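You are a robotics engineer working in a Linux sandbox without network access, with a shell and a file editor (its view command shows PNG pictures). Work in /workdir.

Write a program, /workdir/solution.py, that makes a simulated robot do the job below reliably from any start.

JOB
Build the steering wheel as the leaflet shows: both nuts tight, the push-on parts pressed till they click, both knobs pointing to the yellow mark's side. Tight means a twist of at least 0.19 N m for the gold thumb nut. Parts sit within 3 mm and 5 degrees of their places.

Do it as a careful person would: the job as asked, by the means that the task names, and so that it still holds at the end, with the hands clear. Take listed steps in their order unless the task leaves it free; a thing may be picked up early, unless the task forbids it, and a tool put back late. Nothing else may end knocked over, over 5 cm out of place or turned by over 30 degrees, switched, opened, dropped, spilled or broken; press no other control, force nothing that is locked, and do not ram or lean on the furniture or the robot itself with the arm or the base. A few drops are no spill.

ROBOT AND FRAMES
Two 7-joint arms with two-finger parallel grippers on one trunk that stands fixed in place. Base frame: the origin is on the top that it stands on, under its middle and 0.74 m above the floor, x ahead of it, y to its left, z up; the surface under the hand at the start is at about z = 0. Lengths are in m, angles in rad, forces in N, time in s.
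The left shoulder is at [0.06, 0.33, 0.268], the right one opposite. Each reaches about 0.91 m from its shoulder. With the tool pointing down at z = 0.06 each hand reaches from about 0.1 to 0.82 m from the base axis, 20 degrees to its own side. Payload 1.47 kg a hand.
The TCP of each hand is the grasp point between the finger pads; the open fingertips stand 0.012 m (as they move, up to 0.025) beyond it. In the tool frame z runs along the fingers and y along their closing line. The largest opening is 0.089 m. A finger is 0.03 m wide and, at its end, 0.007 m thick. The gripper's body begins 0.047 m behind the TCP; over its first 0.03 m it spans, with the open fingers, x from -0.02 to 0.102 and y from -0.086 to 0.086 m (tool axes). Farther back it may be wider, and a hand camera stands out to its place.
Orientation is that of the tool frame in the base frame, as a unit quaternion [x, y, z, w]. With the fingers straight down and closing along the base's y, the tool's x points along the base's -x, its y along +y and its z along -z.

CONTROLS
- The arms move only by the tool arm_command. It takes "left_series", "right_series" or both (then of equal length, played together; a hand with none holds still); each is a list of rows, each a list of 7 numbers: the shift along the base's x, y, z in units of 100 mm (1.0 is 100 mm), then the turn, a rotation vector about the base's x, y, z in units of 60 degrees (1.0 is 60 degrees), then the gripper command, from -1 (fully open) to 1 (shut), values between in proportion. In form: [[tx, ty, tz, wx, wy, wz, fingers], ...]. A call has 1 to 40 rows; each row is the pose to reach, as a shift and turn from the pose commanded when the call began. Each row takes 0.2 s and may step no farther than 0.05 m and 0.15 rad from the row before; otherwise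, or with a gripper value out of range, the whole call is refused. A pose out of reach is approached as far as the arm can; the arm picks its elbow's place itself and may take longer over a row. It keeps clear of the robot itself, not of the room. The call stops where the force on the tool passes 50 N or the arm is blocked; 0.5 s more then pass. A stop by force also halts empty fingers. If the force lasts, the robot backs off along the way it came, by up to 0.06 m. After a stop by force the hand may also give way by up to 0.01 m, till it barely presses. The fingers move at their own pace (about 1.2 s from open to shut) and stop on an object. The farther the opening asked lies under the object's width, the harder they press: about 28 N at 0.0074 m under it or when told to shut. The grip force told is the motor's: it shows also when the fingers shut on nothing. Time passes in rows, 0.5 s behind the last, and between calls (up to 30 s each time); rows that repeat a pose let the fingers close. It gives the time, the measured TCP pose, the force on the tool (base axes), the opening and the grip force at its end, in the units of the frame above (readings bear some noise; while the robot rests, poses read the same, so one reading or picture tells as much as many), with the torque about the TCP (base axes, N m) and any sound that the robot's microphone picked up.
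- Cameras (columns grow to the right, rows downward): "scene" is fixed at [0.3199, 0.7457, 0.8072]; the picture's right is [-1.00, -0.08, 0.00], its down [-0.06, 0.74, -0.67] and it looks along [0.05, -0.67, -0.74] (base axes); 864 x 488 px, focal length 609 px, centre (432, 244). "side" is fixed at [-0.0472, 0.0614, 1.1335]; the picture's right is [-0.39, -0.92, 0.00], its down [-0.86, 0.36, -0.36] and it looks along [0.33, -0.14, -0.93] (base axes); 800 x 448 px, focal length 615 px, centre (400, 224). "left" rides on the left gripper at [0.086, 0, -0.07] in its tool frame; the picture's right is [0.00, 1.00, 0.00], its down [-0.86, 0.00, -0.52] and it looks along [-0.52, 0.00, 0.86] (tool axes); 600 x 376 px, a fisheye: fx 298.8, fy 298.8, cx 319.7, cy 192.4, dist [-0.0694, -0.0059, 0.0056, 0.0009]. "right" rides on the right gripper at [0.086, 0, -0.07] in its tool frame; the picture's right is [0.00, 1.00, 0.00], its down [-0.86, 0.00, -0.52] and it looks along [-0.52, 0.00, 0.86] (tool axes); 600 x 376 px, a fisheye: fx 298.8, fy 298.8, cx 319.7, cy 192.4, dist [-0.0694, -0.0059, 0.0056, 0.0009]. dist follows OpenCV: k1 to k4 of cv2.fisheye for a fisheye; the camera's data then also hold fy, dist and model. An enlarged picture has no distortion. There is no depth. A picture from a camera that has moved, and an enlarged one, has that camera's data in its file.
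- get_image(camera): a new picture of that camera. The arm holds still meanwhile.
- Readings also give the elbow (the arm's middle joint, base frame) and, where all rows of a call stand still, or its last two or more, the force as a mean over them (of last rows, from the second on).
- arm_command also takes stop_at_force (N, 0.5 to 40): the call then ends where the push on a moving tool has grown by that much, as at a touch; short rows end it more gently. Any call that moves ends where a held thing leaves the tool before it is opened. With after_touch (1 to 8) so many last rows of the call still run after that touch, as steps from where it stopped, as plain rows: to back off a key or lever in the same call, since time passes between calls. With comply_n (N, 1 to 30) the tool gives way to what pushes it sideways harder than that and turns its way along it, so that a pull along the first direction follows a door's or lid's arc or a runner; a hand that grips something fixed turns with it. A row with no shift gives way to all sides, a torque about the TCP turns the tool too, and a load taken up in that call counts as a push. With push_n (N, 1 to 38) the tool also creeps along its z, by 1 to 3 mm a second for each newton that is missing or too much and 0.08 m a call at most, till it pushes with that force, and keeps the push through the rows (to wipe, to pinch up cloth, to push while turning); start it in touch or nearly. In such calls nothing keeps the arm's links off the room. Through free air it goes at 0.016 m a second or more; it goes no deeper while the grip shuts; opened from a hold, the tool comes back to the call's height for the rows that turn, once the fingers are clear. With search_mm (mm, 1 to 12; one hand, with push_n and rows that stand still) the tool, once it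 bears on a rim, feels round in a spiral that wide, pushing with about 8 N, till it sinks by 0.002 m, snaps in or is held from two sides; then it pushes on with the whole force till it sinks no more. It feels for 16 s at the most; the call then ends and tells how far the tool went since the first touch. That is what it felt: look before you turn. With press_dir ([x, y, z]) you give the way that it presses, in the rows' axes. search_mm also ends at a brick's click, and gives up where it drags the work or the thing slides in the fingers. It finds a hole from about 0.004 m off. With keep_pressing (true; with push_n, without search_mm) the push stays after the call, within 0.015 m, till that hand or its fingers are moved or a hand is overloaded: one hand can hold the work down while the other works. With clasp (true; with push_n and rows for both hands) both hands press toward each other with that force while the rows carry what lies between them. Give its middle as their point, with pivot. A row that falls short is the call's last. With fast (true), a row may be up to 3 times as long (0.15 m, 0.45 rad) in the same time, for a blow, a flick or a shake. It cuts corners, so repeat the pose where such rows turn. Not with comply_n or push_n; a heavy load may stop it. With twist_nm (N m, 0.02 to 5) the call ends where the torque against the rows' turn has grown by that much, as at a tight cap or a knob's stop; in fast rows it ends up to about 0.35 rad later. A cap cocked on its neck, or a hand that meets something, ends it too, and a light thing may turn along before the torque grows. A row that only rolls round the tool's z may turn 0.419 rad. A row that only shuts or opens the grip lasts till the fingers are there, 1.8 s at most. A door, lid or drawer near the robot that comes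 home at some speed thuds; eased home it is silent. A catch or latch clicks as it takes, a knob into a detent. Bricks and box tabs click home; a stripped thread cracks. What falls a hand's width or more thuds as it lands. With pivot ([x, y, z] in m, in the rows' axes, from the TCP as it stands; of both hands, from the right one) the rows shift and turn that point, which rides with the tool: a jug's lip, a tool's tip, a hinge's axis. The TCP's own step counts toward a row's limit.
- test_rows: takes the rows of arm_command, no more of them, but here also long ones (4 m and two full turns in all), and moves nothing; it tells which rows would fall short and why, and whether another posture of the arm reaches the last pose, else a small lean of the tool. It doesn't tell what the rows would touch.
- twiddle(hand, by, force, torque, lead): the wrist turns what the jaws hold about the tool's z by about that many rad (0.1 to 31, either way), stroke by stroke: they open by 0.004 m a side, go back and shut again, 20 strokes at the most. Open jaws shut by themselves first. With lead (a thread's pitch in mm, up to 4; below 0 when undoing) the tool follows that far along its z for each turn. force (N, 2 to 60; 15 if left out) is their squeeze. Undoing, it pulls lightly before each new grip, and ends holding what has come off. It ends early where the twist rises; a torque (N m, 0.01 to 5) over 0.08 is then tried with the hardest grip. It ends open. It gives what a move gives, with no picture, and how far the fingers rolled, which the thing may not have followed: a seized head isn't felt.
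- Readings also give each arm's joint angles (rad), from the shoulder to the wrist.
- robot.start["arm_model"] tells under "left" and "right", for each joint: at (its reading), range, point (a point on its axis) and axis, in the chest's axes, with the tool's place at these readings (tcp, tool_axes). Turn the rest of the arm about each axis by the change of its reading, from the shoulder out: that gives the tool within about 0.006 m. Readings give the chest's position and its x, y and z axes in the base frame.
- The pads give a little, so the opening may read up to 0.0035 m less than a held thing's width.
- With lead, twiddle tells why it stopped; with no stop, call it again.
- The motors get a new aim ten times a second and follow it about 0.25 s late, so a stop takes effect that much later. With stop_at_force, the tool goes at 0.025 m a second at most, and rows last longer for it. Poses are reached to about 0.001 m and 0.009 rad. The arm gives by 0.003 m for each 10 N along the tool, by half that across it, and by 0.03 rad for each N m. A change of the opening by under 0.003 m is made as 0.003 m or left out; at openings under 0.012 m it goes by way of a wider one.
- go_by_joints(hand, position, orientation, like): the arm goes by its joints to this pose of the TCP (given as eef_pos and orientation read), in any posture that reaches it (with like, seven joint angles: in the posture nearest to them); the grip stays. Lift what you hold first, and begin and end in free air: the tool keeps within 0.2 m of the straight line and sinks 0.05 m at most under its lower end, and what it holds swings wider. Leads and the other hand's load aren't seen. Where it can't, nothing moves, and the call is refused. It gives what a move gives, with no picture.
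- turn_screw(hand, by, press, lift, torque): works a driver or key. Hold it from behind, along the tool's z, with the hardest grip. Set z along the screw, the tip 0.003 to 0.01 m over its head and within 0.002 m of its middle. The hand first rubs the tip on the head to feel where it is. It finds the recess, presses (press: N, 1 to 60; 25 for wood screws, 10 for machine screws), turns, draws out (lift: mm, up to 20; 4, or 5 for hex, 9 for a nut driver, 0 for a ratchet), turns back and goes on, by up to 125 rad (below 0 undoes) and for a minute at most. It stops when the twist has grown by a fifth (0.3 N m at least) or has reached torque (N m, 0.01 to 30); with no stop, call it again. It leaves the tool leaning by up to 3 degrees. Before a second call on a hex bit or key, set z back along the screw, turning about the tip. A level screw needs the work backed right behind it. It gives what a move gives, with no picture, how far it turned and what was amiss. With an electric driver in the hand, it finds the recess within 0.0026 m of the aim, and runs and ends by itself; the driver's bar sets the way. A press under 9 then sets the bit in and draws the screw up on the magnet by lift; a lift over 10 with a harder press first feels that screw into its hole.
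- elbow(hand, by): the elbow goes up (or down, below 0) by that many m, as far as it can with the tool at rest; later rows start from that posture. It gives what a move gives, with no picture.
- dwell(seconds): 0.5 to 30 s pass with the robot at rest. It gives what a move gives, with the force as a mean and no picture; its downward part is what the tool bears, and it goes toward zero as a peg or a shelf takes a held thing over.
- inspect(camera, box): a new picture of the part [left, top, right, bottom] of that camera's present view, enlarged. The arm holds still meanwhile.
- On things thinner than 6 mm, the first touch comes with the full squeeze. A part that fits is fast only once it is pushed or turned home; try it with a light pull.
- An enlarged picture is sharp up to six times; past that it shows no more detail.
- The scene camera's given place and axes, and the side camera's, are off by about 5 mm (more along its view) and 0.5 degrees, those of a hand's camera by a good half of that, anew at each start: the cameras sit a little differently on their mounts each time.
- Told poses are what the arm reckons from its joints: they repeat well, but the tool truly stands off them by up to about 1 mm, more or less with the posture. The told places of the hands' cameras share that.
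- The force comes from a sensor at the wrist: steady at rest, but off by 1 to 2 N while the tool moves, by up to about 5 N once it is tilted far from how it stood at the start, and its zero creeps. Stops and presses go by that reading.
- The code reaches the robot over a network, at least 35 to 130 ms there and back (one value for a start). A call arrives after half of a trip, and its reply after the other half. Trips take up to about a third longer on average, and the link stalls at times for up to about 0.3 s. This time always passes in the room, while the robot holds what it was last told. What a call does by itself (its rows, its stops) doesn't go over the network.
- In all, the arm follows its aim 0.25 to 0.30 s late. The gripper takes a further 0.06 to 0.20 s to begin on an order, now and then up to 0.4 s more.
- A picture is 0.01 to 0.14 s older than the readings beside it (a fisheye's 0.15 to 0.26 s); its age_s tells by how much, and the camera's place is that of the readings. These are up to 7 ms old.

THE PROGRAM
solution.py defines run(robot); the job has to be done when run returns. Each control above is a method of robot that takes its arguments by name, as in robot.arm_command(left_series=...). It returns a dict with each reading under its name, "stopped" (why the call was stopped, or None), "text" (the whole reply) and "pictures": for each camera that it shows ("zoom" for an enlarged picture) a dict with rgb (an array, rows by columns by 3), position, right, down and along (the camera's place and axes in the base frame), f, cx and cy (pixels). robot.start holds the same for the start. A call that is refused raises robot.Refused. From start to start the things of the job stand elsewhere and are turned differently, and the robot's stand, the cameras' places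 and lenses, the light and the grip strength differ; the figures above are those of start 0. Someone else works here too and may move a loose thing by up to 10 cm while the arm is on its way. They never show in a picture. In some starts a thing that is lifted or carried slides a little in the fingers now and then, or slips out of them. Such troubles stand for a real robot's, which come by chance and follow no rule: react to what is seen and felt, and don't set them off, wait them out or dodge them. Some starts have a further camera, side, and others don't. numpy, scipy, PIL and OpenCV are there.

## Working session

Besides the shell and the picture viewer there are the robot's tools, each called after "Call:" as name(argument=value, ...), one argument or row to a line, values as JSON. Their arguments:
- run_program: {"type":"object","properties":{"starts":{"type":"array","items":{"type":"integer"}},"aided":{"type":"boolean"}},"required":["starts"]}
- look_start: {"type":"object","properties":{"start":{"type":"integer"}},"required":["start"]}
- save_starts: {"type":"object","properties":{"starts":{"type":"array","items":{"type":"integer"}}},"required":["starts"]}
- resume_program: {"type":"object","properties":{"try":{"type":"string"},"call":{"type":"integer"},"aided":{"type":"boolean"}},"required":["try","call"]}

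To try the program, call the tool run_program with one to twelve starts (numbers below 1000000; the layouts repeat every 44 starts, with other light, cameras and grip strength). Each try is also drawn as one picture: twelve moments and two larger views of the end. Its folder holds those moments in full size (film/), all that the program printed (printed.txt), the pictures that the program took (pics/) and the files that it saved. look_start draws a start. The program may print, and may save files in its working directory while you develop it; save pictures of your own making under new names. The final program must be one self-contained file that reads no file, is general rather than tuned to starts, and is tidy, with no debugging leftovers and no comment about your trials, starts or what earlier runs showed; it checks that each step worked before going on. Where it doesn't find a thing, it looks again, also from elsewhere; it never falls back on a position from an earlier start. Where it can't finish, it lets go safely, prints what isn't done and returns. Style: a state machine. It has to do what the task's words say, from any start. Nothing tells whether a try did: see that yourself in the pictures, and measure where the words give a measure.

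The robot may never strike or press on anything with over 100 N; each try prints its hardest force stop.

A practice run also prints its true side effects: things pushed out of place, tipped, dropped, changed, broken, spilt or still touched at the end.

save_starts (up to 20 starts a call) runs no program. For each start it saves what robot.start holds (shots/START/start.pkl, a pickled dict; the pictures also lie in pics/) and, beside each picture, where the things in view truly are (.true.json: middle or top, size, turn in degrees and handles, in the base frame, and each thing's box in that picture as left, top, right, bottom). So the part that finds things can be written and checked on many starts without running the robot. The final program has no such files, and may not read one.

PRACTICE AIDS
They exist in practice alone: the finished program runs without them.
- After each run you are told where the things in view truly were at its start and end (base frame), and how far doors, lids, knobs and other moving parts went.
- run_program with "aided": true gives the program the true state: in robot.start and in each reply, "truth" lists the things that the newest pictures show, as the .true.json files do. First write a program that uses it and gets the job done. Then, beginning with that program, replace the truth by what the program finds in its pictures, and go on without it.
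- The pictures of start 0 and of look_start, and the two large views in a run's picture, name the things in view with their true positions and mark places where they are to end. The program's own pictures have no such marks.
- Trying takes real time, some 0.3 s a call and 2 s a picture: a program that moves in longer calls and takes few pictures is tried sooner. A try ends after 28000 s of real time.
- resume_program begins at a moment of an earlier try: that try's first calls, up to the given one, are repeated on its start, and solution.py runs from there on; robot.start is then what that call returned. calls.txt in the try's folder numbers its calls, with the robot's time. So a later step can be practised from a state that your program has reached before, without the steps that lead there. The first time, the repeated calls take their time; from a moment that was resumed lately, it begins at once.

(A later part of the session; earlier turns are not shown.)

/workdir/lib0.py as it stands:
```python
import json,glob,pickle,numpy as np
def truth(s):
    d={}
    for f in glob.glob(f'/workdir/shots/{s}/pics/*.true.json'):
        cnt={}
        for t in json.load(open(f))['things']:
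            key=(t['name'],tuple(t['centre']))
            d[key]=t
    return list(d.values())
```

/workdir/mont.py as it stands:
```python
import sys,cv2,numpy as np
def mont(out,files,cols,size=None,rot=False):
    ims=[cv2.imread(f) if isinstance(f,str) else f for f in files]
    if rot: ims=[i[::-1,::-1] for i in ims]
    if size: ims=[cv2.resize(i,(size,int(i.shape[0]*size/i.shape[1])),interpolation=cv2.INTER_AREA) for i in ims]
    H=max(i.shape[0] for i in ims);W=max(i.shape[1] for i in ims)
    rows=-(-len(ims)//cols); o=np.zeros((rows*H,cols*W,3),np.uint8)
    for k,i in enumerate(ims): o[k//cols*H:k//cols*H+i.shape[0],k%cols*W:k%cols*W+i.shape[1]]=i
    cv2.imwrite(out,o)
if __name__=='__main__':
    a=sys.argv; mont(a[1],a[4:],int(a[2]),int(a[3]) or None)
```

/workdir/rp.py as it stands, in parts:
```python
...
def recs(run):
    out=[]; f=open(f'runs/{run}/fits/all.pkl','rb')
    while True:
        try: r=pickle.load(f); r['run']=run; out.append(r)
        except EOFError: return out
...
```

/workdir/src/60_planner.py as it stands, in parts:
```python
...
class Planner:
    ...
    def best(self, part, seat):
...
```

```bash
cd /workdir && awk '/== PLAN orange knob/{f=1} /== PLAN red cap/{f=0} f' runs/035_start74/log.txt | grep -v "hue fails" | sed 's/q\[[^]]*\]//' | cut -c1-175 | head -190
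```

```text
== PLAN orange knob (-35, -33) t648 real 2398
   plan right cost 0.8 turn None open 36 from [ 84.1 -30. ] to [ 599.7 -377.6   30.5] [ 84.1 -30. ] 1.9s
== APPROACH orange knob (-35, -33) t648 real 2400
    282 t654 go_b0 l [417.8 342.8 314.5] y-174.8 l0.9 g50.0 F[ 0.  -0.7  0.7]  
    283 t655 go_b0 l [184.2 545.4 480.4] y-120.1 l0.3 g50.0 F[-0.1 -0.9  1. ]  
    284 t658 go_b0 r [ 606.9 -317.8  120.6] y84.3 l-30.0 g50.4 F[ 0.5 -0.2 -0.4]  
      pointing orange knob [ 601.3 -310.2    9.1] y39.1 t0.0 ERR [-2.7 -1.2  0.1] y0.1 T0
      recognise #286 sh1.00 su0.93 ev122 orange knob [ 601.3 -310.2    9.1] y39.1 t0.0 ERR [-2.7 -1.2  0.1] y0.1 T0
    287 t663 arm_1 r [ 607.1 -317.3  120.5] y84.3 l-30.0 g36.4 F[ 0.5 -0.2 -0.4]  
    288 t664 arm_2 r [ 601.1 -313.3   65.4] y84.3 l-30.0 g36.4 F[ 0.5 -0.2 -0.2]  
      pointing orange knob [ 601.7 -311.3    9.1] y38.2 t0.0 ERR [-2.3 -2.3  0.1] y-0.8 T0
      recognise #290 sh1.00 su0.95 ev119 orange knob [ 601.7 -311.3    9.1] y38.2 t0.0 ERR [-2.3 -2.3  0.1] y-0.8 T0
== GRASP orange knob (-35, -33) t665 real 2438
    292 t667 arm_1 r [ 601.4 -313.6   57. ] y83.2 l-30.0 g36.4 F[ 0.3  0.1 -0.3]  
    293 t669 arm_7 r [ 601.9 -313.9   30.7] y83.3 l-30.0 g36.4 F[ 0.5  0.  -0.1]  {'stop_at_force': 5}
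    294 t670 arm_1 r [ 601.9 -313.9   30.5] y83.3 l-30.0 g20.0 F[ 0.4  0.  -0.2]  
    295 t672 arm_3 r [ 601.1 -313.7   56.8] y83.1 l-29.9 g20.0 F[ 0.5 -0.2 -0.5]  
== SET_DOWN orange knob (-35, -33) t672 real 2452
    297 t673 arm_6 r [ 599.6 -377.7   50.1] y83.8 l-29.9 g20.0 F[ 0.4 -0.1 -0.6]  
    298 t676 arm_9 r [ 599.8 -377.4   30.5] y84.0 l-30.0 g20.0 F[0.3 0.2 0.3]  {'stop_at_force': 3} stopped in row 9 (right hand): the force on the tool changed by as much as 
    299 t677 arm_1 r [ 599.8 -377.4   30.4] y84.0 l-30.0 g32.1 F[ 0.5  0.2 -0.3]  
    300 t679 arm_4 r [ 599.3 -377.6  120.1] y83.9 l-29.9 g32.1 F[ 0.3  0.1 -0.6]  
    301 t680 arm_1 r [ 599.7 -377.5  120.5] y83.9 l-29.9 g50.0 F[ 0.4  0.  -0.3]  
      pointing orange knob [ 598.1 -373.8    9.1] y39.8 t0.0 ERR [-2.9 -1.8  0.1] y-0.2 T0
      recognise #303 sh1.00 su0.92 ev121 orange knob [ 598.1 -373.8    9.1] y39.8 t0.0 ERR [-2.9 -1.8  0.1] y-0.2 T0
== PLAN orange knob (-35, -33) t681 real 2480
   plan right cost 1.6 turn 0.0 open 36 from [39.8 -0. ] to [294.3  15.5  99.9] [-90.1  -0. ] 0.3s
== APPROACH orange knob (-35, -33) t681 real 2480
    304 t685 go_b0 r [ 598.4 -374.   119.2] y39.9 l-0.1 g50.0 F[ 0.3  0.3 -0.2]  
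      pointing orange knob [ 598.8 -372.3    9.1] y39.3 t0.0 ERR [-2.2 -0.3  0.1] y-0.7 T0
      recognise #306 sh1.00 su0.98 ev139 orange knob [ 598.8 -372.3    9.1] y39.3 t0.0 ERR [-2.2 -0.3  0.1] y-0.7 T0
    307 t689 arm_1 r [ 598.2 -374.1  119.1] y39.9 l-0.1 g36.0 F[ 0.3  0.3 -0.1]  
    308 t690 arm_2 r [ 599.6 -372.6   64.6] y39.4 l-0.0 g36.0 F[0.5 0.  0.1]  
      pointing orange knob [ 599.1 -372.6    9.1] y39.3 t0.0 ERR [-1.9 -0.6  0.1] y-0.7 T0
      recognise #310 sh1.00 su0.98 ev140 orange knob [ 599.1 -372.6    9.1] y39.3 t0.0 ERR [-1.9 -0.6  0.1] y-0.7 T0
== GRASP orange knob (-35, -33) t691 real 2503
    312 t693 arm_1 r [ 598.4 -372.5   54.5] y39.4 l-0.1 g36.0 F[ 0.2  0.3 -0.1]  
    313 t695 arm_7 r [ 599.  -372.8   29.2] y39.4 l-0.1 g36.0 F[0.1 0.  0.1]  {'stop_at_force': 5}
    314 t696 arm_1 r [ 598.9 -372.8   29. ] y39.4 l-0.1 g20.0 F[0.3 0.2 0.1]  
    315 t698 arm_3 r [ 598.4 -372.7   54.9] y39.4 l-0.1 g20.0 F[ 0.5  0.1 -0.2]  
== CARRY orange knob (-35, -33) t698 real 2519
    test right hand would fall short: row 8, 9 (row 8: the arm would meet the robot's body; short by 0.022 m and 2.059 rad; another posture of the arm reaches the last pose)
    317 t700 arm_5 r [ 598.2 -372.9  190.1] y39.4 l-0.1 g20.0 F[ 0.1  0.1 -0.9]  
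    318 t704 go_b0 r [294.5  15.9 190.3] y-89.8 l0.1 g20.0 F[ 0.3  0.1 -0.4]  
    319 t705 arm_3 r [294.7  16.  118.2] y-90.1 l0.2 g20.0 F[ 0.6  0.3 -0.3]  
== ALIGN orange knob (-35, -33) t705 real 2548
      pinpoint #321 sh0.42 su0.93 ev415 face plate [328.8 -21.3  72.9] y-90.7 t0.5 ERR [ 0.8 -1.3 -1.1] y-0.7 T0
      in_fingers #321 sh0.88 su0.90 ev105 orange knob [295.4  13.5  98.4] y-90.1 t0.2 ERR [ 1.4 -1.5 -0.6] y-1.1 T0
      pointing orange knob [295.4  13.5  98.4] y-90.2 t0.2 ERR [ 1.4 -1.5 -0.6] y-1.2 T0
    322 t708 arm_1 r [295.7  16.3 118.1] y-90.6 l-0.1 g20.0 F[ 0.4  0.2 -0.2]  
== INSERT orange knob (-35, -33) t708 real 2560
    323 t711 arm_13 r [295.5  16.5 104. ] y-90.6 l-0.1 g20.0 F[0.1 0.3 0.3]  {'stop_at_force': 3} stopped in row 9 (right hand): the force on the tool changed by as much as wa
    324 t719 arm_3 r [295.3  15.3 101.1] y-90.2 l0.6 g20.0 F[0.  0.8 1. ]  {'push_n': 6, 'search_mm': 3} the right tool went since the first touch: [-0.0002, -0.0011, -0.0028]
== FASTEN orange knob (-35, -33) t719 real 2632
    325 t721 arm_1 r [295.3  15.3 101.1] y-90.2 l0.5 g24.8 F[ 0.2  0.2 -0.1]  
    326 t721 arm_1 r [295.3  14.8 131.2] y-90.2 l0.6 g24.8 F[ 0.1  0.2 -0.3]  
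    327 t722 arm_1 r [295.5  15.3 140.8] y-90.2 l0.6 g24.8 F[ 0.3  0.1 -0.1]  
== CHECK orange knob (-35, -33) t722 real 2642
    328 t724 arm_1 r [295.6  15.3 140.8] y-90.2 l0.6 g50.0 F[ 0.4  0.1 -0.1]  
      pinpoint #330 sh0.61 su0.90 ev572 face plate [329.2 -21.6  72.8] y-90.4 t0.5 ERR [ 1.2 -1.6 -1.2] y-0.4 T0
      settle #330 sh1.00 su0.98 ev139 orange knob [296.5  13.4  81.6] y-88.7 t1.2 ERR [ 1.5 -0.6  0.6] y0.3 T0
      pointing orange knob [296.5  13.4  81.6] y-89.2 t1.2 ERR [ 1.5 -0.6  0.6] y-0.2 T0
== PRESS orange knob (-35, -33) t725 real 2651
    331 t728 arm_1 r [295.6  15.3 140.7] y-90.2 l0.6 g0.0 F[ 0.3  0.2 -0.2]  
    332 t729 arm_2 r [296.8  14.3 124.8] y-90.1 l0.1 g0.0 F[ 0.3  0.1 -0.1]  
    333 t731 arm_9 r [297.   14.4 114.6] y-90.1 l0.1 g0.0 F[0.4 0.1 0.5]  {'stop_at_force': 3} stopped in row 8 (right hand): the force on the tool changed by as much as was a
    334 t732 arm_3 r [297.   14.6 114.3] y-90.2 l0.5 g0.0 F[ 0.  -0.6 20. ]  {'push_n': 20}
    335 t733 arm_3 r [296.9  14.3 113.2] y-90.2 l0.7 g0.0 F[-2.7 -2.6 31.1]  {'push_n': 30} heard: snap
    336 t734 arm_1 r [292.1   8.4 124.4] y-90.2 l-0.2 g0.0 F[ 0.3  0.2 -0.4]  
    337 t735 arm_1 r [293.    8.4 143.7] y-90.2 l-0.1 g0.0 F[ 0.5  0.4 -0.3]  
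== CHECK orange knob (-35, -33) t735 real 2689
    338 t736 arm_1 r [292.9   8.5 144. ] y-90.2 l-0.1 g49.6 F[ 0.3  0.4 -0.2]  
      pinpoint #340 sh0.65 su0.84 ev527 face plate [329.5 -21.8  72.9] y-90.4 t0.5 ERR [ 1.5 -1.8 -1.1] y-0.4 T0
      settle #340 sh1.00 su0.92 ev124 orange knob [296.7  13.7  80.5] y-89.9 t1.4 ERR [ 1.7 -1.3  0.5] y-0.9 T0
      pointing orange knob [296.7  13.7  80.5] y-89.6 t1.4 ERR [ 1.7 -1.3  0.5] y-0.6 T0
== CHOOSE orange knob (-35, -33) t738 real 2697
== PLAN purple knob (35, -33) t738 real 2697
   plan left cost 1.8 turn 0.0 open 36 from [40.7 -0. ] to [296.3 -56.5  99.9] [74.6 -0. ] 0.1s
== APPROACH purple knob (35, -33) t738 real 2697
    341 t740 go_b0 r [ 438.  -345.2  323.6] y-165.2 l-0.2 g49.6 F[ 0.1  0.2 -0.4]  
    342 t742 go_b0 r [ 183.9 -546.7  479.8] y120.0 l0.1 g49.6 F[ 0.5  0.  -0.4]  
    343 t745 go_b0 l [476.1 528.4 347. ] y140.4 l0.1 g50.0 F[ 0.1 -0.9  0.8]  
    344 t748 go_b0 l [635.8 238.  119.5] y40.7 l-0.1 g50.0 F[ 0.4 -0.6  0.7]  
      pointing purple knob [634.8 238.6   9.1] y-124.5 t0.0 ERR [-0.2  0.6  0.1] y0.5 T0
      recognise #346 sh1.00 su0.94 ev128 purple knob [634.8 238.6   9.1] y-124.5 t0.0 ERR [-0.2  0.6  0.1] y0.5 T0
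    347 t752 arm_1 l [636.8 238.3 119.3] y40.9 l-0.1 g36.0 F[ 0.1 -0.3  0.6]  
    348 t753 arm_2 l [635.4 238.5  64. ] y40.2 l-0.1 g36.0 F[ 0.9 -1.1  1.2]  
      pointing purple knob [634.6 238.8   9.1] y-124.6 t0.0 ERR [-0.4  0.8  0.1] y0.4 T0
      recognise #350 sh1.00 su0.96 ev133 purple knob [634.6 238.8   9.1] y-124.6 t0.0 ERR [-0.4  0.8  0.1] y0.4 T0
== GRASP purple knob (35, -33) t754 real 2735
    352 t756 arm_1 l [634.8 239.3  55.4] y40.2 l-0.1 g36.0 F[ 0.1 -0.9  0.4]  
    353 t758 arm_7 l [634.7 238.9  28.7] y40.2 l-0.1 g36.0 F[ 0.2 -0.6  0.5]  {'stop_at_force': 5}
    354 t760 arm_1 l [634.6 238.9  28.6] y40.2 l-0.1 g19.6 F[-0.1 -0.7  0.6]  
    355 t761 arm_3 l [634.8 239.2  54.4] y40.2 l-0.0 g19.6 F[ 0.1 -0.6  0.2]  
== CARRY purple knob (35, -33) t761 real 2751
    357 t768 arm_32 l [295.9 -56.3 117.7] y74.7 l-0.1 g19.6 F[ 0.1 -0.7  0.2]  
== ALIGN purple knob (35, -33) t768 real 2779
      pinpoint #359 sh0.52 su0.78 ev330 face plate [327.8 -19.7  73.7] y-89.9 t0.1 ERR [-0.2  0.3 -0.3] y0.1 T0
      in_fingers #359 sh0.90 su0.91 ev108 purple knob [295.5 -56.4  98.3] y-91.6 t0.3 ERR [-0.5  0.6  0.3] y-0.6 T0
      pointing purple knob [295.5 -56.4  98.3] y-90.4 t0.3 ERR [-0.5  0.6  0.3] y0.6 T0
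    360 t771 arm_1 l [295.5 -55.1 117.7] y75.2 l-0.1 g19.6 F[ 0.2 -0.4  0.3]  
== INSERT purple knob (35, -33) t771 real 2791
    361 t774 arm_13 l [295.7 -54.5 101.1] y75.2 l-0.1 g19.6 F[ 0.  -0.3  1.2]  {'stop_at_force': 3} stopped in row 11 (left hand): the force on the tool changed by as much as 
== FASTEN purple knob (35, -33) t774 real 2804
    362 t776 arm_1 l [295.6 -54.7 101. ] y75.2 l0.2 g24.4 F[ 0.1 -0.7  0.2]  
    363 t777 arm_1 l [295.4 -54.8 130.3] y75.1 l0.2 g24.4 F[ 0.4 -0.7  0.7]  
    364 t777 arm_1 l [295.5 -54.4 142. ] y75.2 l0.2 g24.4 F[ 0.  -0.4  0.3]  
== CHECK purple knob (35, -33) t777 real 2812
    365 t779 arm_1 l [295.5 -54.4 141.9] y75.2 l0.2 g49.6 F[ 0.2 -0.3  0.3]  
      pinpoint #367 sh0.57 su0.84 ev458 face plate [327.9 -19.5  73.9] y-89.9 t0.1 ERR [-0.1  0.5 -0.1] y0.1 T0
      settle #367 sh1.00 su0.93 ev126 purple knob [295.1 -55.   81.8] y-91.8 t1.1 ERR [0.1 1.  0.8] y-0.8 T0
      pointing purple knob [295.1 -55.   81.8] y-91.0 t1.1 ERR [0.1 1.  0.8] y0.0 T0
== PRESS purple knob (35, -33) t780 real 2820
    368 t782 arm_1 l [295.5 -54.3 141.8] y75.2 l0.2 g0.0 F[ 0.1 -0.3  0.4]  
    369 t784 arm_2 l [295.4 -54.5 125.3] y75.2 l0.2 g0.0 F[ 0.3 -0.5  0.4]  
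    370 t786 arm_9 l [295.3 -54.3 114.9] y75.2 l0.2 g0.0 F[ 0.  -0.3  1.2]  {'stop_at_force': 3} stopped in row 8 (left hand): the force on the tool changed by as much as was 
    371 t787 arm_3 l [295.3 -54.1 114.5] y75.2 l0.5 g0.0 F[-2.3  2.8 21.4]  {'push_n': 20}
    372 t788 arm_3 l [295.  -54.1 113.5] y75.2 l0.6 g0.0 F[-2.5  4.4 31.5]  {'push_n': 30} heard: snap
    373 t789 arm_1 l [291.6 -48.2 124.5] y75.2 l0.2 g0.0 F[ 0.3 -0.6  0.4]  
    374 t790 arm_1 l [291.4 -48.6 144. ] y75.2 l0.2 g0.0 F[ 0.2 -0.5  0.4]  
== CHECK purple knob (35, -33) t790 real 2857
    375 t792 arm_1 l [291.5 -48.7 144. ] y75.2 l0.2 g50.4 F[ 0.4 -0.6  0.7]  
      pinpoint #377 sh0.60 su0.86 ev509 face plate [327.5 -18.9  73.6] y-90.0 t0.1 ERR [-0.5  1.1 -0.4] y0.0 T0
      settle #377 sh1.00 su0.93 ev126 purple knob [294.5 -54.1  80.6] y-90.4 t1.1 ERR [-0.5  0.9  0.6] y0.6 T0
      pointing purple knob [294.5 -54.1  80.6] y-90.5 t1.1 ERR [-0.5  0.9  0.6] y0.5 T0
== CHOOSE purple knob (35, -33) t793 real 2865
```

```bash
cd /workdir && python3 - <<'E'
from rp import *
R=recs('035_start74')
seen=set()
for r in R:
    if r['call']>270 and r['call']<400 and r['call'] not in seen:
        seen.add(r['call'])
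        print(r['call'],r['state'],[(t['name'][:8],np.round(np.array(t['centre'])*1e3).tolist()) for t in r['truth'] or [] if any(k in t['name'] for k in ('leaflet','red button','yellow'))])
E
grep -E "^    (31[5-9]|34[1-4]|35[5-7]|33[67]) " runs/035_start74/log.txt | cut -c1-150; ls runs/035_start74/film; sed -n 338,345p runs/035_start74/calls.txt | cut -c1-200; cat src/25_parts.py
```

```text
271 ALIGN [('red butt', [510.0, -411.0, 7.0]), ('yellow b', [523.0, -312.0, 7.0]), ('leaflet', [608.0, -56.0, 133.0])]
281 CHECK [('red butt', [510.0, -411.0, 7.0]), ('yellow b', [523.0, -312.0, 7.0]), ('leaflet', [608.0, -56.0, 133.0])]
286 APPROACH [('red butt', [510.0, -411.0, 7.0]), ('yellow b', [523.0, -312.0, 7.0]), ('leaflet', [608.0, -56.0, 133.0])]
290 APPROACH [('red butt', [510.0, -411.0, 7.0]), ('yellow b', [523.0, -312.0, 7.0]), ('leaflet', [608.0, -56.0, 133.0])]
303 SET_DOWN [('red butt', [510.0, -411.0, 7.0]), ('yellow b', [523.0, -312.0, 7.0]), ('leaflet', [608.0, -56.0, 133.0])]
306 APPROACH [('red butt', [510.0, -411.0, 7.0]), ('yellow b', [523.0, -312.0, 7.0]), ('leaflet', [608.0, -56.0, 133.0])]
310 APPROACH [('red butt', [510.0, -411.0, 7.0]), ('yellow b', [523.0, -312.0, 7.0]), ('leaflet', [608.0, -56.0, 133.0])]
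321 ALIGN [('red butt', [510.0, -411.0, 7.0]), ('yellow b', [523.0, -312.0, 7.0]), ('leaflet', [608.0, -56.0, 133.0])]
330 CHECK [('red butt', [510.0, -411.0, 7.0]), ('yellow b', [523.0, -312.0, 7.0]), ('leaflet', [608.0, -56.0, 133.0])]
340 CHECK [('red butt', [510.0, -411.0, 7.0]), ('yellow b', [523.0, -312.0, 7.0]), ('leaflet', [608.0, -56.0, 133.0])]
346 APPROACH [('red butt', [510.0, -411.0, 7.0]), ('yellow b', [523.0, -312.0, 7.0]), ('leaflet', [608.0, -56.0, 133.0])]
350 APPROACH [('red butt', [510.0, -411.0, 7.0]), ('yellow b', [523.0, -312.0, 7.0]), ('leaflet', [608.0, -56.0, 133.0])]
359 ALIGN [('red butt', [509.0, -460.0, 7.0]), ('yellow b', [529.0, -457.0, 7.0]), ('leaflet', [555.0, -232.0, 133.0])]
367 CHECK [('red butt', [509.0, -460.0, 7.0]), ('yellow b', [529.0, -457.0, 7.0]), ('leaflet', [555.0, -232.0, 133.0])]
377 CHECK [('red butt', [509.0, -460.0, 7.0]), ('yellow b', [529.0, -457.0, 7.0]), ('leaflet', [555.0, -232.0, 133.0])]
382 APPROACH [('red butt', [509.0, -460.0, 7.0]), ('yellow b', [529.0, -457.0, 7.0]), ('leaflet', [559.0, -230.0, 133.0])]
383 FIND [('red butt', [509.0, -460.0, 7.0]), ('yellow b', [529.0, -457.0, 7.0]), ('leaflet', [559.0, -230.0, 133.0])]
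384 FIND [('red butt', [509.0, -460.0, 7.0]), ('yellow b', [529.0, -457.0, 7.0]), ('leaflet', [559.0, -230.0, 133.0])]
385 FIND [('red butt', [509.0, -460.0, 7.0]), ('yellow b', [529.0, -457.0, 7.0]), ('leaflet', [559.0, -230.0, 133.0])]
386 FIND [('red butt', [509.0, -460.0, 7.0]), ('yellow b', [529.0, -457.0, 7.0]), ('leaflet', [559.0, -230.0, 133.0])]
389 FIND [('red butt', [509.0, -460.0, 7.0]), ('yellow b', [529.0, -457.0, 7.0]), ('leaflet', [559.0, -230.0, 133.0])]
390 FIND [('red butt', [509.0, -460.0, 7.0]), ('yellow b', [529.0, -457.0, 7.0]), ('leaflet', [559.0, -230.0, 133.0])]
391 FIND [('red butt', [509.0, -460.0, 7.0]), ('yellow b', [529.0, -457.0, 7.0]), ('leaflet', [559.0, -230.0, 133.0])]
392 FIND [('red butt', [509.0, -460.0, 7.0]), ('yellow b', [529.0, -457.0, 7.0]), ('leaflet', [559.0, -230.0, 133.0])]
395 FIND [('red butt', [509.0, -460.0, 7.0]), ('yellow b', [529.0, -457.0, 7.0]), ('leaflet', [559.0, -230.0, 133.0])]
396 FIND [('red butt', [509.0, -460.0, 7.0]), ('yellow b', [529.0, -457.0, 7.0]), ('leaflet', [559.0, -230.0, 133.0])]
399 APPROACH [('red butt', [509.0, -460.0, 7.0]), ('yellow b', [529.0, -457.0, 7.0]), ('leaflet', [559.0, -230.0, 133.0])]
    315 t698 arm_3 r [ 598.4 -372.7   54.9] y39.4 l-0.1 g20.0 F[ 0.5  0.1 -0.2] q[-0.   0.5 -0.   1.9  0.   0.7  2.4] 
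    317 t700 arm_5 r [ 598.2 -372.9  190.1] y39.4 l-0.1 g20.0 F[ 0.1  0.1 -0.9] q[-0.   0.3 -0.1  1.8  0.   1.1  2.4] 
    318 t704 go_b0 r [294.5  15.9 190.3] y-89.8 l0.1 g20.0 F[ 0.3  0.1 -0.4] q[ 0.9 -0.1  0.1  2.3  0.   1.  -0.6] 
    319 t705 arm_3 r [294.7  16.  118.2] y-90.1 l0.2 g20.0 F[ 0.6  0.3 -0.3] q[ 0.9 -0.   0.1  2.4  0.   0.8 -0.6] 
    336 t734 arm_1 r [292.1   8.4 124.4] y-90.2 l-0.2 g0.0 F[ 0.3  0.2 -0.4] q[ 0.8 -0.   0.1  2.4  0.   0.8 -0.6] 
    337 t735 arm_1 r [293.    8.4 143.7] y-90.2 l-0.1 g0.0 F[ 0.5  0.4 -0.3] q[ 0.8 -0.1  0.1  2.4  0.   0.8 -0.6] 
    341 t740 go_b0 r [ 438.  -345.2  323.6] y-165.2 l-0.2 g49.6 F[ 0.1  0.2 -0.4] q[-0.1 -0.3  0.   2.1  0.   1.4 -0.3] 
    342 t742 go_b0 r [ 183.9 -546.7  479.8] y120.0 l0.1 g49.6 F[ 0.5  0.  -0.4] q[-1.  -0.6 -0.   1.8  0.   1.9 -0. ] 
    343 t745 go_b0 l [476.1 528.4 347. ] y140.4 l0.1 g50.0 F[ 0.1 -0.9  0.8] q[-0.6 -0.1  0.1  1.8  0.   1.4 -1.1] 
    344 t748 go_b0 l [635.8 238.  119.5] y40.7 l-0.1 g50.0 F[ 0.4 -0.6  0.7] q[ 0.1  0.5  0.   1.7 -0.   0.9 -2.3] 
    355 t761 arm_3 l [634.8 239.2  54.4] y40.2 l-0.0 g19.6 F[ 0.1 -0.6  0.2] q[ 0.1  0.6  0.   1.8 -0.   0.8 -2.3] 
    357 t768 arm_32 l [295.9 -56.3 117.7] y74.7 l-0.1 g19.6 F[ 0.1 -0.7  0.2] q[ 0.8  0.1  0.3  2.3 -0.   0.8 -0.8] 
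00_0s.png
01_23s.png
02_46s.png
03_84s.png
04_114s.png
05_149s.png
06_185s.png
07_239s.png
08_300s.png
09_577s.png
10_758s.png
11_933s.png
338 736.5 s arm_command
339 737.6 s dwell
340 737.8 s inspect
341 740.5 s go_by_joints
342 742.5 s go_by_joints
343 745.4 s go_by_joints
344 747.7 s go_by_joints
345 748.8 s dwell
# The wheel's own frame: x to the right, y toward the yellow mark, z up from the table. Parts stand on z = 0.
PLATE_EDGE = [(0, 74.1), (60, 74), (90, 73.4), (110.4, 71.8), (117.5, 70.7), (122.8, 68.9), (127.2, 65.4), (130, 60.6),
              (132.5, 49.4), (134.7, 22), (134.9, 0), (134.4, -25), (132.8, -45), (130.3, -59), (127.7, -64.2),
              (123.4, -67.4), (112.2, -69.1), (102, -68.8)]
STUDS = [(-66, -40), (66, -40)]
PINS = [(x, y) for x in (-118, 118) for y in (-35, 35)]
STEMS = [(-35, -33), (35, -33), (-58, 36), (-58, 0), (58, 36), (58, 0)]
CHIPS = [(-54, 14, 12, 8), (54, 20, 6, 14), (52, -8, 10, 5), (-28, -28, 10, 6), (0, -30, 14, 14), (30, -32, 8, 12)]
LAMPS = ['green', 'green', 'yellow', 'red', 'yellow', 'green', 'green']
GRIP_LAYERS = [(0, 26.9, 114.8), (6, 29, 117.2), (12, 28.6, 116.4), (17, 27.6, 113.8), (20, 22.1, 108)]
BORED = dict(facing=-1, weight=2)

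WHEEL = Model(
    Solid('carbon', [(side * x, y, z) for x, y in PLATE_EDGE for side in (-1, 1) for z in (43, 46)], 12),
    block(None, 0, -66, 196, 10, 40, 48), block(None, 0, 0, 250, 120, 0, 42),
    mark('yellow', 0, 65, 20, 12, 46.2, weight=4),
    mark('light', 0, 0, 162, 112, 66, 4, weight=0.3), mark('dark', 0, 0, 156, 106, 66, 1, weight=0.3),
    *[block(None, x, 0, 3, 112, 46, 66) for x in (-79.5, 79.5)],
    *[block(None, 0, y, 162, 3, 46, 66) for y in (-54.5, 54.5)],
    *[drum('yellow', x, y, 5.5, 48, 50, weight=2) for x in (-66, 66) for y in (-40, 40)],
    *[drum(None, x, y, 3, 50, 75) for x, y in STUDS], *[drum(None, x, y, 3, 46, 52.9) for x, y in PINS],
    *[spot('light', x, y, 3, 53, weight=2) for x, y in PINS])
BOARD = Model(
    block('green', 0, 0, 150, 100, 0, 2, 2),
    block('plain', 0, 4, 35.8, 11.8, 2, 12, bevel=0.4, weight=2),
    block('plain', 0, 44, 19.7, 4.8, 2, 10, bevel=0.4, weight=2),
    *[block('plain', *chip, 2, 3.5, weight=1.5) for chip in CHIPS],
    *[spot('any', x, y, 3.6, 0, **BORED) for x, y in STUDS])
FACE = Model(
    block('any', 0, 0, 162, 112, 0, 3, 5), drum('dark', 0, -33, 13, 3, 15, bevel=1),
    *[drum('dark', x, y, 10.5, 3, 5) for x, y in STEMS],
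    *[drum('light', x, y, 4, 5, 11, bevel=1, weight=0.5) for x, y in STEMS],
    *[mark('any', 0, y, length, width, z, facing=facing, weight=0.5)
      for y, length, width in ((12, 60, 44), (44, 58, 13)) for z, facing in ((3, 1), (0, -1))])
DISPLAY = Model(
    block('dark', 0, 0, 58, 42, 0, 20, 1, 0.6), mark('light', 0, 0, 52.3, 34.2, 20.1),
    mark('dark', 0, 11.6, 47, 5.6, 20.1), mark('dark', 0, -3.7, 10.2, 20.7, 20.1))
BAR = Model(
    block('grey', 0, 0, 56, 11, 0, 20, 1.5, 0.5), mark('dark', 0, 0, 20.6, 5.6, 0, facing=-1),
    *[spot(colour, 7.5 * (k - 3), 0, 2.5, 20.3) for k, colour in enumerate(LAMPS)])
NUT = Model(
    drum('yellow', 0, 0, 12, 4.5, 15, bevel=1.3), drum('yellow', 0, 0, 7.5, 0, 4.5),
    spot('faint', 0, 0, 11, 15, weight=0.5), spot('dark', 0, 0, 4, 14.5), spot('dark', 0, 0, 3.35, 0.3, **BORED))
GRIP = Model(
    Solid('red', np.vstack([ring(0, 0, width, length, z, 0.44 * width) for z, width, length in GRIP_LAYERS]), 12),
    *[spot('dark', 0, y, 3.3, 0, **BORED) for y in (-35, 35)])
LEAFLET = Model(mark('paper', 0, 162, 420, 324, 0), block(None, 0, 162, 426, 332, -170, 0))
LEAFLET_SLOPE = 55 * DEG
STAND = Model(
    *[drum(None, 68, y, 66, 0, 330) for y in (-330, 330)], *[drum(None, 72, y, 72, 34, 105) for y in (-330, 330)],
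    *[block(None, 0, y, 70, 60, 0, 90) for y in (-330, 330)],
    drum(None, 0, 0, 52, 0, 85), block(None, -30, 0, 206, 66, 80, 115), block(None, -130, 0, 200, 70, 110, 900))


def cap_model(colour):
    return Model(drum(colour, 0, 0, 9.5, 0, 13, bevel=1.4), spot('faint', 0, 0, 8.1, 13, weight=0.7))


def knob_model(colour):
    return Model(drum(colour, 0, 0, 10.3, 0, 18, bevel=2.2), spot('faint', 0, 0, 8.5, 18, weight=0.5),
                 mark(f'on {colour}', 0, 4.25, 2.4, 8.5, 18.1, weight=2))


def fingertip(gap):
    """How far the fingertips stand beyond the TCP at this opening."""
    return np.interp(gap / MM, [0, 15, 30, 40, 55, 70, 80, 88.8], [23.8, 24.4, 24.4, 23.9, 21.5, 18.2, 15.1, 11.6]) * MM


def hand_model(gap):
    """The gripper in its tool frame. Only the fingers have a look."""
    return opened_hand(round(gap / MM / 2, 1))


@functools.lru_cache(maxsize=None)
def opened_hand(inner):
    tip = fingertip(2 * inner * MM) / MM
    elbow = 57 + 0.68 * inner
    solids = [block(None, 3, 0, 52, 104, -85, -45), block(None, 0, 0, 76, 104, -190, -85, 30),
              block(None, 73, 0, 74, 28, -125, -62), block(None, -46, 0, 26, 90, -122, -78)]
    for side in (-1, 1):
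        solids += [block('dark', 0, side * (inner + 3.5), 29.6, 7, tip - 37, tip - 0.3),
                   block('dark', 0, side * (inner + 10.5), 15, 7, tip - 45, tip - 8.7),
                   block(None, 0, side * (inner + 11), 30, 16, tip - 52, tip - 37.5),
                   block(None, 0, side * (inner + 21), 30, 32, -80, tip - 54),
                   block(None, 0, side * (inner + 37 + elbow) / 2, 22, elbow - inner - 37, -80, tip - 61),
                   block(None, 0, side * (inner + 25), 14, 16, tip - 54, tip - 45)]
    return Model(*solids)
```

View /workdir/runs/035_start74/film.png

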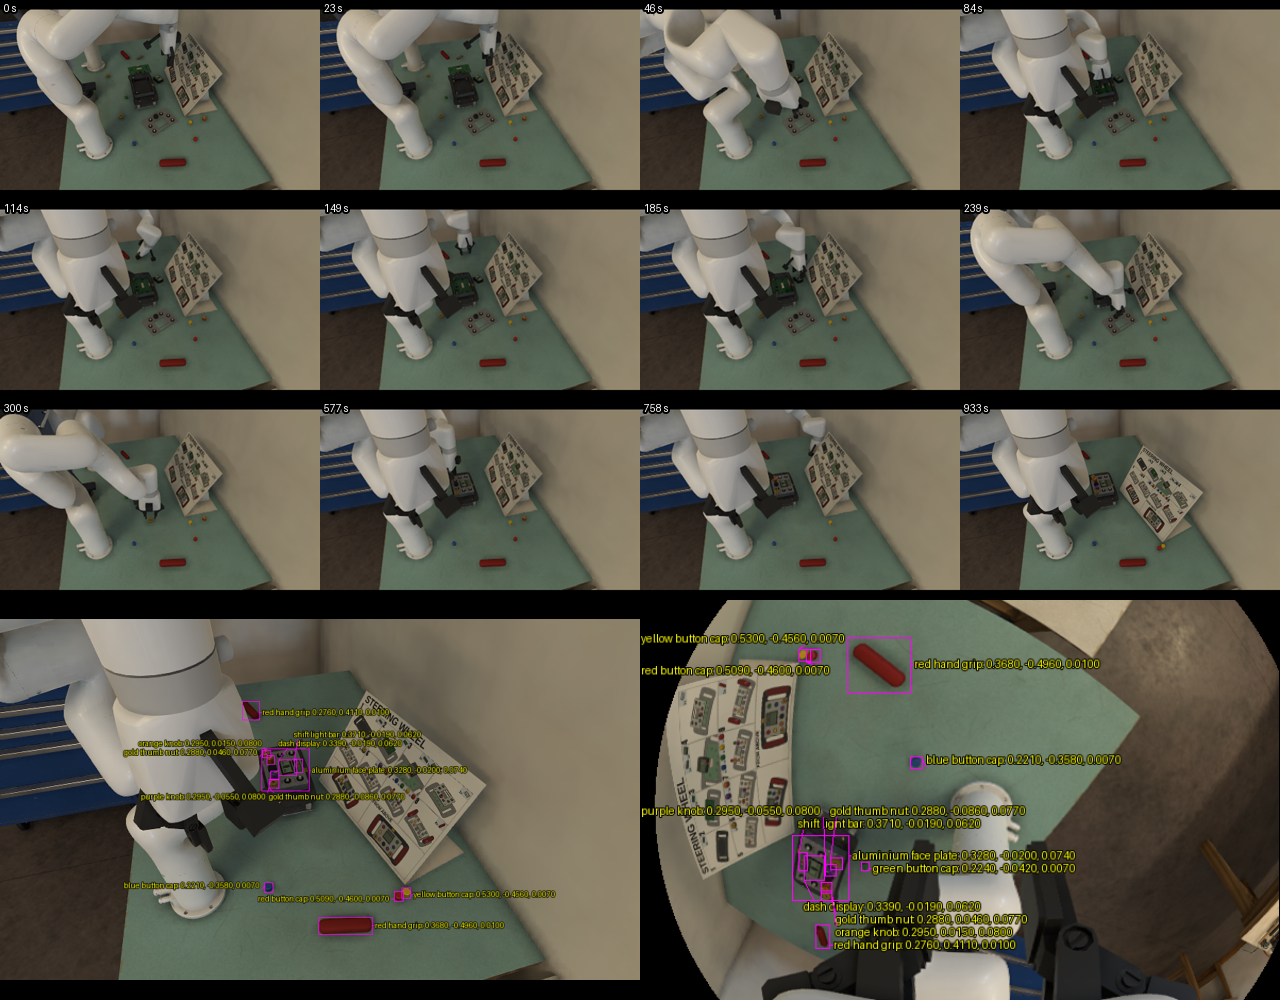

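```bash
cd /workdir && cat dev.py | head -60; cat t_route.py | head -50; for r in $(ls runs | grep -E "^03[2-5]"); do python3 - "$r" <<'E'
import sys,re
r=sys.argv[1]; best=None
for l in open(f'runs/{r}/log.txt'):
    m=re.match(r'\s+settle #(\d+) sh([\d.]+) su([\d.]+) ev(-?\d+) leaflet (.*)',l)
    if m and float(m[2])>=0.4 and float(m[3])>=0.5 and (best is None or int(m[4])>best[0]): best=(int(m[4]),l.strip())
print(r,best and best[1])
E
done
```

```text
import sys,glob,pickle,json,numpy as np,cv2
np.set_printoptions(suppress=True,linewidth=200,precision=2)
import types
S=types.ModuleType('sol'); sys.modules['sol']=S
exec(compile(''.join(open(f).read() for f in sorted(glob.glob('/workdir/src/[1-8]*.py'))),'sol','exec'),S.__dict__)
globals().update({k:v for k,v in S.__dict__.items() if not k.startswith('__')})
from mont import mont
from lib0 import truth
def load(f): return pickle.load(open(f,'rb'))
def toolpose(p):
    h=p['hand']; st=p['state']; return make_pose(st[h+'_eef_pos'],Rotation.from_quat(st[h+'_orientation']).as_matrix())
def draw(view,bodies,others=(),k=1.5,crop=None,text=None):
    im=cv2.resize((255*(view.rgb[...,::-1].clip(0,255)/255)**.65).astype(np.uint8),None,fx=k,fy=k,interpolation=cv2.INTER_CUBIC)
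    for b in bodies:
        e=outline(view,b,[o for o in others if o is not b])
        if not len(e.points): continue
        fin=max(0.7*MM*view.scale(b.pose[:3,3]),1.6); o,st=trace(view,e,fin)
        for x,oo,ss in zip(view.project(e.points),o,st): cv2.circle(im,tuple(int(v) for v in ((x+.5)*k-.5)*16),12,(0,255,0) if abs(oo)<0.6*fin and ss>0.36 else (0,0,255),-1,cv2.LINE_AA,4)
    if crop:
        c=view.project(bodies[0].pose[:3,3])*k; r=int(crop*view.scale(bodies[0].pose[:3,3])*k); im=cv2.resize(cv2.getRectSubPix(im,(2*r,2*r),(float(c[0]),float(c[1]))),(450,450))
    if text: cv2.putText(im,text,(4,16),0,0.5,(0,255,255),1,cv2.LINE_AA)
    return im
def bundle(views,make,par,pose,fixed=(),shifts=None,reaches=(3,2,1.2,.8,.7,.7),viewsig=.4,posesig=(20,20,.01,.01,.01,50),others=None,dsig=3):
    """joint fit of model dimensions, pose, a shared camera offset (shifts = tool axes per view) and per-view offsets"""
    from scipy.optimize import least_squares
    names=[k for k in par if k not in fixed]; m=len(names); nv=len(views); x=np.r_[[par[k] for k in names],np.zeros(9+3*nv)]; x0=x.copy()
    def un(x):
        P=dict(par); P.update(zip(names,x[:m])); M=moved(pose,x[m:m+3]*MM,x[m+3:m+6]*MM)
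        return make(type('o',(),P)),P,[moved(M,-(x[m+9+3*v:m+12+3*v]+(shifts[v]@x[m+6:m+9] if shifts else 0))*MM) for v in range(nv)],M
    for it,reach in enumerate(reaches):
        mod,P,Ms,M=un(x); rows=[]
        alt=[]
        for j in range(m):
            y=x.copy(); y[j]+=0.2; alt.append(un(y)[0])
        A=[];b=[];w=[]
        for v,(vw,Mv) in enumerate(zip(views,Ms)):
            sc=vw.scale(Mv[:3,3]); rad=max(reach*MM*sc,1.6)
            for si,so in enumerate(mod.solids):
                if so.look is None: continue
                one=Model(*[s if k==si else __import__('copy').copy(s) for k,s in enumerate(mod.solids)])
                for k,s in enumerate(one.solids):
                    if k!=si: s.look=None
                try: e=outline(vw,Body(one,Mv),others[v] if others else (),4)
                except ValueError: continue
                if not len(e.points): continue
                o,st=trace(vw,e,rad); px=vw.project(e.points)
                sl=np.stack([((vw.project(e.points+1e-4*a)-px)*e.normals).sum(1)/1e-4 for a in np.eye(3)],1)*MM
                def sup(md): return (e.normals@vw.project(apply(Mv,md.solids[si].corners)).T).max(1)
                s0=sup(mod); J=np.zeros((len(o),len(x)))
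                for j in range(m): J[:,j]=(sup(alt[j])-s0)/0.2
                J[:,m:m+3]=sl; J[:,m+3:m+6]=np.cross(e.points-Mv[:3,3],sl); J[:,m+9+3*v:m+12+3*v]=-sl
                if shifts: J[:,m+6:m+9]=-sl@shifts[v]
                A.append(J/rad); b.append(o/rad); w.append(np.clip(st-.2,0,1)*e.weights/(3*MM)*9)
        A=np.vstack(A); b=np.concatenate(b); w=np.concatenate(w)
        sig=np.r_[np.full(m,.01 if it==0 else 2),posesig,[dsig]*3,[viewsig]*3*nv]; u=np.zeros(len(x))
        for soft in(1,.6,.35,.35):
            ww=w/(1+((b-A@u)/soft)**2)**2; H=A.T*ww@A+np.diag(sig**-2.); u=np.linalg.solve(H,A.T@(ww*b)-(x-x0)/sig**2)
        x=x+u
    mod,P,Ms,M=un(x); sd=np.sqrt(np.diag(np.linalg.inv(H)))
    print(', '.join(f'{k}={P[k]:.2f}({s:.2f})' for k,s in zip(names,sd)))
import t_plan
from t_plan import *
def why(pl,arm,goal,part):
    balls,obs=pl.in_transit(arm,part,0); nm=lambda b:{id(STAND):'stand',id(WHEEL):'wheel',id(LEAFLET):'leaf'}.get(id(b.model),'walls' if b is pl.world.walls else 'arm' if b is obs[-1] else 'part')
    print('  route',arm.side,arm.aim[:3,3],arm.joints,'->',goal[:3,3],arm.chain.solve(goal))
    for detours,height in itertools.product(((),(0,1)),(.08,.19,.36)):
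        ends=[at_height(p,max(p[2,3],height)) for p in (arm.aim,goal)]
        J=[arm.joints if height<=arm.aim[2,3] else arm.chain.solve(ends[0],arm.joints)]+[arm.chain.solve(p) for p in [*[pl.drawn_in(arm,ends[e]) for e in detours],ends[1]]]
        if any(j is None for j in J): print('    ',detours,height,'ik',[j is not None for j in J]); continue
        o=[]
        for li,leg in enumerate(zip(J,J[1:])):
            Q=pl.sweep(*leg); bad={}
            for i,(q,mg) in enumerate(Q):
                t=arm.chain.frames(q)[0]
                for b in obs:
                    h=b.clearance(placed(balls,t)); l=b.clearance(arm.chain.balls(q)) if b.model.span>.1 else 1
                    if h<=mg: bad.setdefault('h-'+nm(b),[]).append((i,round(h*1e3)))
                    if l<=0: bad.setdefault('l-'+nm(b),[]).append((i,round(l*1e3)))
            o+=[f'leg{li}/{len(Q)} {k} {v[0][0]}-{v[-1][0]} min{min(x[1] for x in v)}' for k,v in bad.items()]
        print('    ',detours,height,o)
r0=Planner.routes; seen=[0]
def routes(s,arm,goal,part):
    x=next(r0(s,arm,goal,part),None)
    if x is None and seen[0]<2: seen[0]+=1; why(s,arm,goal,part)
    if x: yield x
Planner.routes=routes
for s in map(int,sys.argv[1:]): seen[0]=0; print('START',s); t_plan.print=lambda *a,**k:None; play(s,*setup(s),None)
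032_start25 settle #25 sh0.67 su0.73 ev459 leaflet [657.8 143.9 132.7] y-88.1 t55.0 ERR [-1.2 -3.1 -0.3] y-0.1 T0
032_start28 settle #20 sh0.59 su0.79 ev511 leaflet [ 664.6 -128.2  132.7] y-91.9 t55.0 ERR [-4.4 -2.2 -0.3] y0.1 T0
032_start29 settle #16 sh0.53 su0.67 ev268 leaflet [ 573.2 -165.7  132.7] y-91.9 t55.0 ERR [-2.8 -2.7 -0.3] y0.1 T0
032_start3 settle #22 sh0.65 su0.76 ev512 leaflet [678.5 -75.2 132.7] y-91.4 t55.0 ERR [-2.5 -1.2 -0.3] y-0.4 T0
032_start30 settle #7 sh0.45 su0.64 ev173 leaflet [604.1 -72.  132.7] y-90.8 t55.0 ERR [ -3.9 -16.   -0.3] y0.2 T0
032_start31 settle #7 sh0.67 su0.68 ev373 leaflet [614.8   4.8 132.7] y-85.6 t55.0 ERR [-0.2  0.8 -0.3] y0.4 T0
032_start32 settle #20 sh0.59 su0.63 ev229 leaflet [ 630.9 -103.5  132.7] y-89.3 t55.0 ERR [-2.1 -2.5 -0.3] y-0.3 T0
032_start33 settle #22 sh0.46 su0.65 ev193 leaflet [678.8  81.1 132.7] y-89.2 t55.0 ERR [ 2.8 -4.9 -0.3] y-0.2 T0
033_start0 settle #7 sh0.67 su0.74 ev490 leaflet [652.5 -72.2 132.7] y-89.3 t55.0 ERR [ 0.5  1.8 -0.3] y-0.3 T0
033_start1 settle #7 sh0.62 su0.71 ev387 leaflet [671.2 -63.7 132.7] y-90.4 t55.0 ERR [ 1.2 -2.7 -0.3] y-0.4 T0
033_start10 settle #7 sh0.71 su0.67 ev354 leaflet [669.  -17.9 132.7] y-90.9 t55.0 ERR [-3.  -0.9 -0.3] y0.1 T0
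033_start13 settle #25 sh0.53 su0.69 ev309 leaflet [650.   54.5 132.7] y-85.9 t55.0 ERR [-8.   1.5 -0.3] y0.1 T0
033_start2 settle #17 sh0.42 su0.63 ev148 leaflet [632.2 -91.6 132.7] y-94.3 t55.0 ERR [  0.2 -10.6  -0.3] y-0.3 T0
033_start4 settle #7 sh0.63 su0.74 ev449 leaflet [633.6 -54.2 132.7] y-89.5 t55.0 ERR [ 0.6 -0.2 -0.3] y-0.5 T0
033_start7 settle #29 sh0.63 su0.61 ev196 leaflet [571.8 104.3 132.7] y-46.2 t55.0 ERR [-3.2 -3.7 -0.3] y-0.2 T0
033_start9 settle #35 sh0.42 su0.88 ev457 leaflet [616.9  60.2 132.7] y-89.0 t55.0 ERR [-3.1 -4.8 -0.3] y-0.0 T0
034_start49 settle #7 sh0.62 su0.73 ev428 leaflet [673.6  55.9 132.7] y-89.8 t55.0 ERR [ 0.6  0.9 -0.3] y0.2 T0
034_start50 settle #7 sh0.61 su0.75 ev448 leaflet [648.6  25.7 132.7] y-89.1 t55.0 ERR [-0.4 -0.3 -0.3] y-0.1 T0
034_start52 settle #23 sh0.50 su0.71 ev322 leaflet [670.1 -86.7 132.7] y-90.3 t55.0 ERR [-1.9 -3.7 -0.3] y-0.3 T0
034_start55 settle #24 sh0.55 su0.73 ev335 leaflet [670.1 120.5 132.7] y-89.2 t55.0 ERR [-6.9 -4.5 -0.3] y-0.2 T0
034_start56 settle #22 sh0.58 su0.63 ev226 leaflet [662.1  28.4 132.7] y-90.7 t55.0 ERR [-2.9 -3.6 -0.3] y0.3 T0
034_start58 settle #18 sh0.72 su0.66 ev348 leaflet [649.9 -21.3 132.7] y-97.4 t55.0 ERR [-3.1  0.7 -0.3] y-0.4 T0
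034_start59 settle #23 sh0.50 su0.68 ev271 leaflet [664.2  95.  132.7] y-92.0 t55.0 ERR [-1.8 -5.  -0.3] y-0.0 T0
034_start60 settle #7 sh0.54 su0.78 ev460 leaflet [682.2 -71.4 132.7] y-89.9 t55.0 ERR [-2.8 -1.4 -0.3] y0.1 T0
034_start61 settle #19 sh0.55 su0.78 ev462 leaflet [662.1  85.3 132.7] y-89.4 t55.0 ERR [-0.9  1.3 -0.3] y-0.4 T0
034_start62 settle #21 sh0.55 su0.80 ev489 leaflet [ 665.5 -161.7  132.7] y-89.4 t55.0 ERR [-4.5 -5.7 -0.3] y-0.4 T0
034_start63 settle #18 sh0.50 su0.65 ev240 leaflet [ 644.8 -100.7  132.7] y-96.4 t55.0 ERR [-2.2 -7.7 -0.3] y-0.4 T0
034_start64 settle #7 sh0.58 su0.73 ev396 leaflet [677.   74.1 132.7] y-89.1 t55.0 ERR [-1.   0.1 -0.3] y-0.1 T0
035_start58 settle #18 sh0.72 su0.66 ev346 leaflet [649.8 -21.4 132.7] y-97.4 t55.0 ERR [-3.2  0.6 -0.3] y-0.4 T0
035_start65 None
035_start66 settle #29 sh0.40 su0.79 ev346 leaflet [643.1  46.4 132.7] y-87.9 t55.0 ERR [-3.9 -0.6 -0.3] y0.1 T0
035_start67 settle #15 sh0.59 su0.76 ev451 leaflet [670.2 -95.3 132.7] y-91.7 t55.0 ERR [-0.8 -1.3 -0.3] y0.3 T0
035_start68 settle #7 sh0.61 su0.71 ev397 leaflet [649.3  17.9 132.7] y-96.2 t55.0 ERR [-1.7  3.9 -0.3] y-0.2 T0
035_start69 settle #23 sh0.56 su0.80 ev516 leaflet [662.2 147.4 132.7] y-87.9 t55.0 ERR [ 3.2  0.4 -0.3] y0.1 T0
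035_start70 settle #20 sh0.68 su0.70 ev396 leaflet [ 646.2 -127.7  132.7] y-88.2 t55.0 ERR [-2.8  0.3 -0.3] y-0.2 T0
035_start71 settle #28 sh0.62 su0.66 ev298 leaflet [632.9 -88.6 132.7] y-88.8 t55.0 ERR [ 1.9 -3.6 -0.3] y0.2 T0
035_start72 settle #22 sh0.49 su0.68 ev279 leaflet [ 664.6 -128.2  132.7] y-92.2 t55.0 ERR [-4.4 -2.2 -0.3] y-0.2 T0
035_start73 settle #16 sh0.67 su0.73 ev454 leaflet [ 573.2 -163.7  132.7] y-91.6 t55.0 ERR [-2.8 -0.7 -0.3] y0.4 T0
035_start74 settle #27 sh0.47 su0.61 ev153 leaflet [606.6 -67.2 132.7] y-91.2 t55.0 ERR [ -1.4 -11.2  -0.3] y-0.2 T0
035_start75 settle #23 sh0.70 su0.71 ev450 leaflet [613.2   3.3 132.7] y-86.0 t55.0 ERR [-1.8 -0.7 -0.3] y0.0 T0
```

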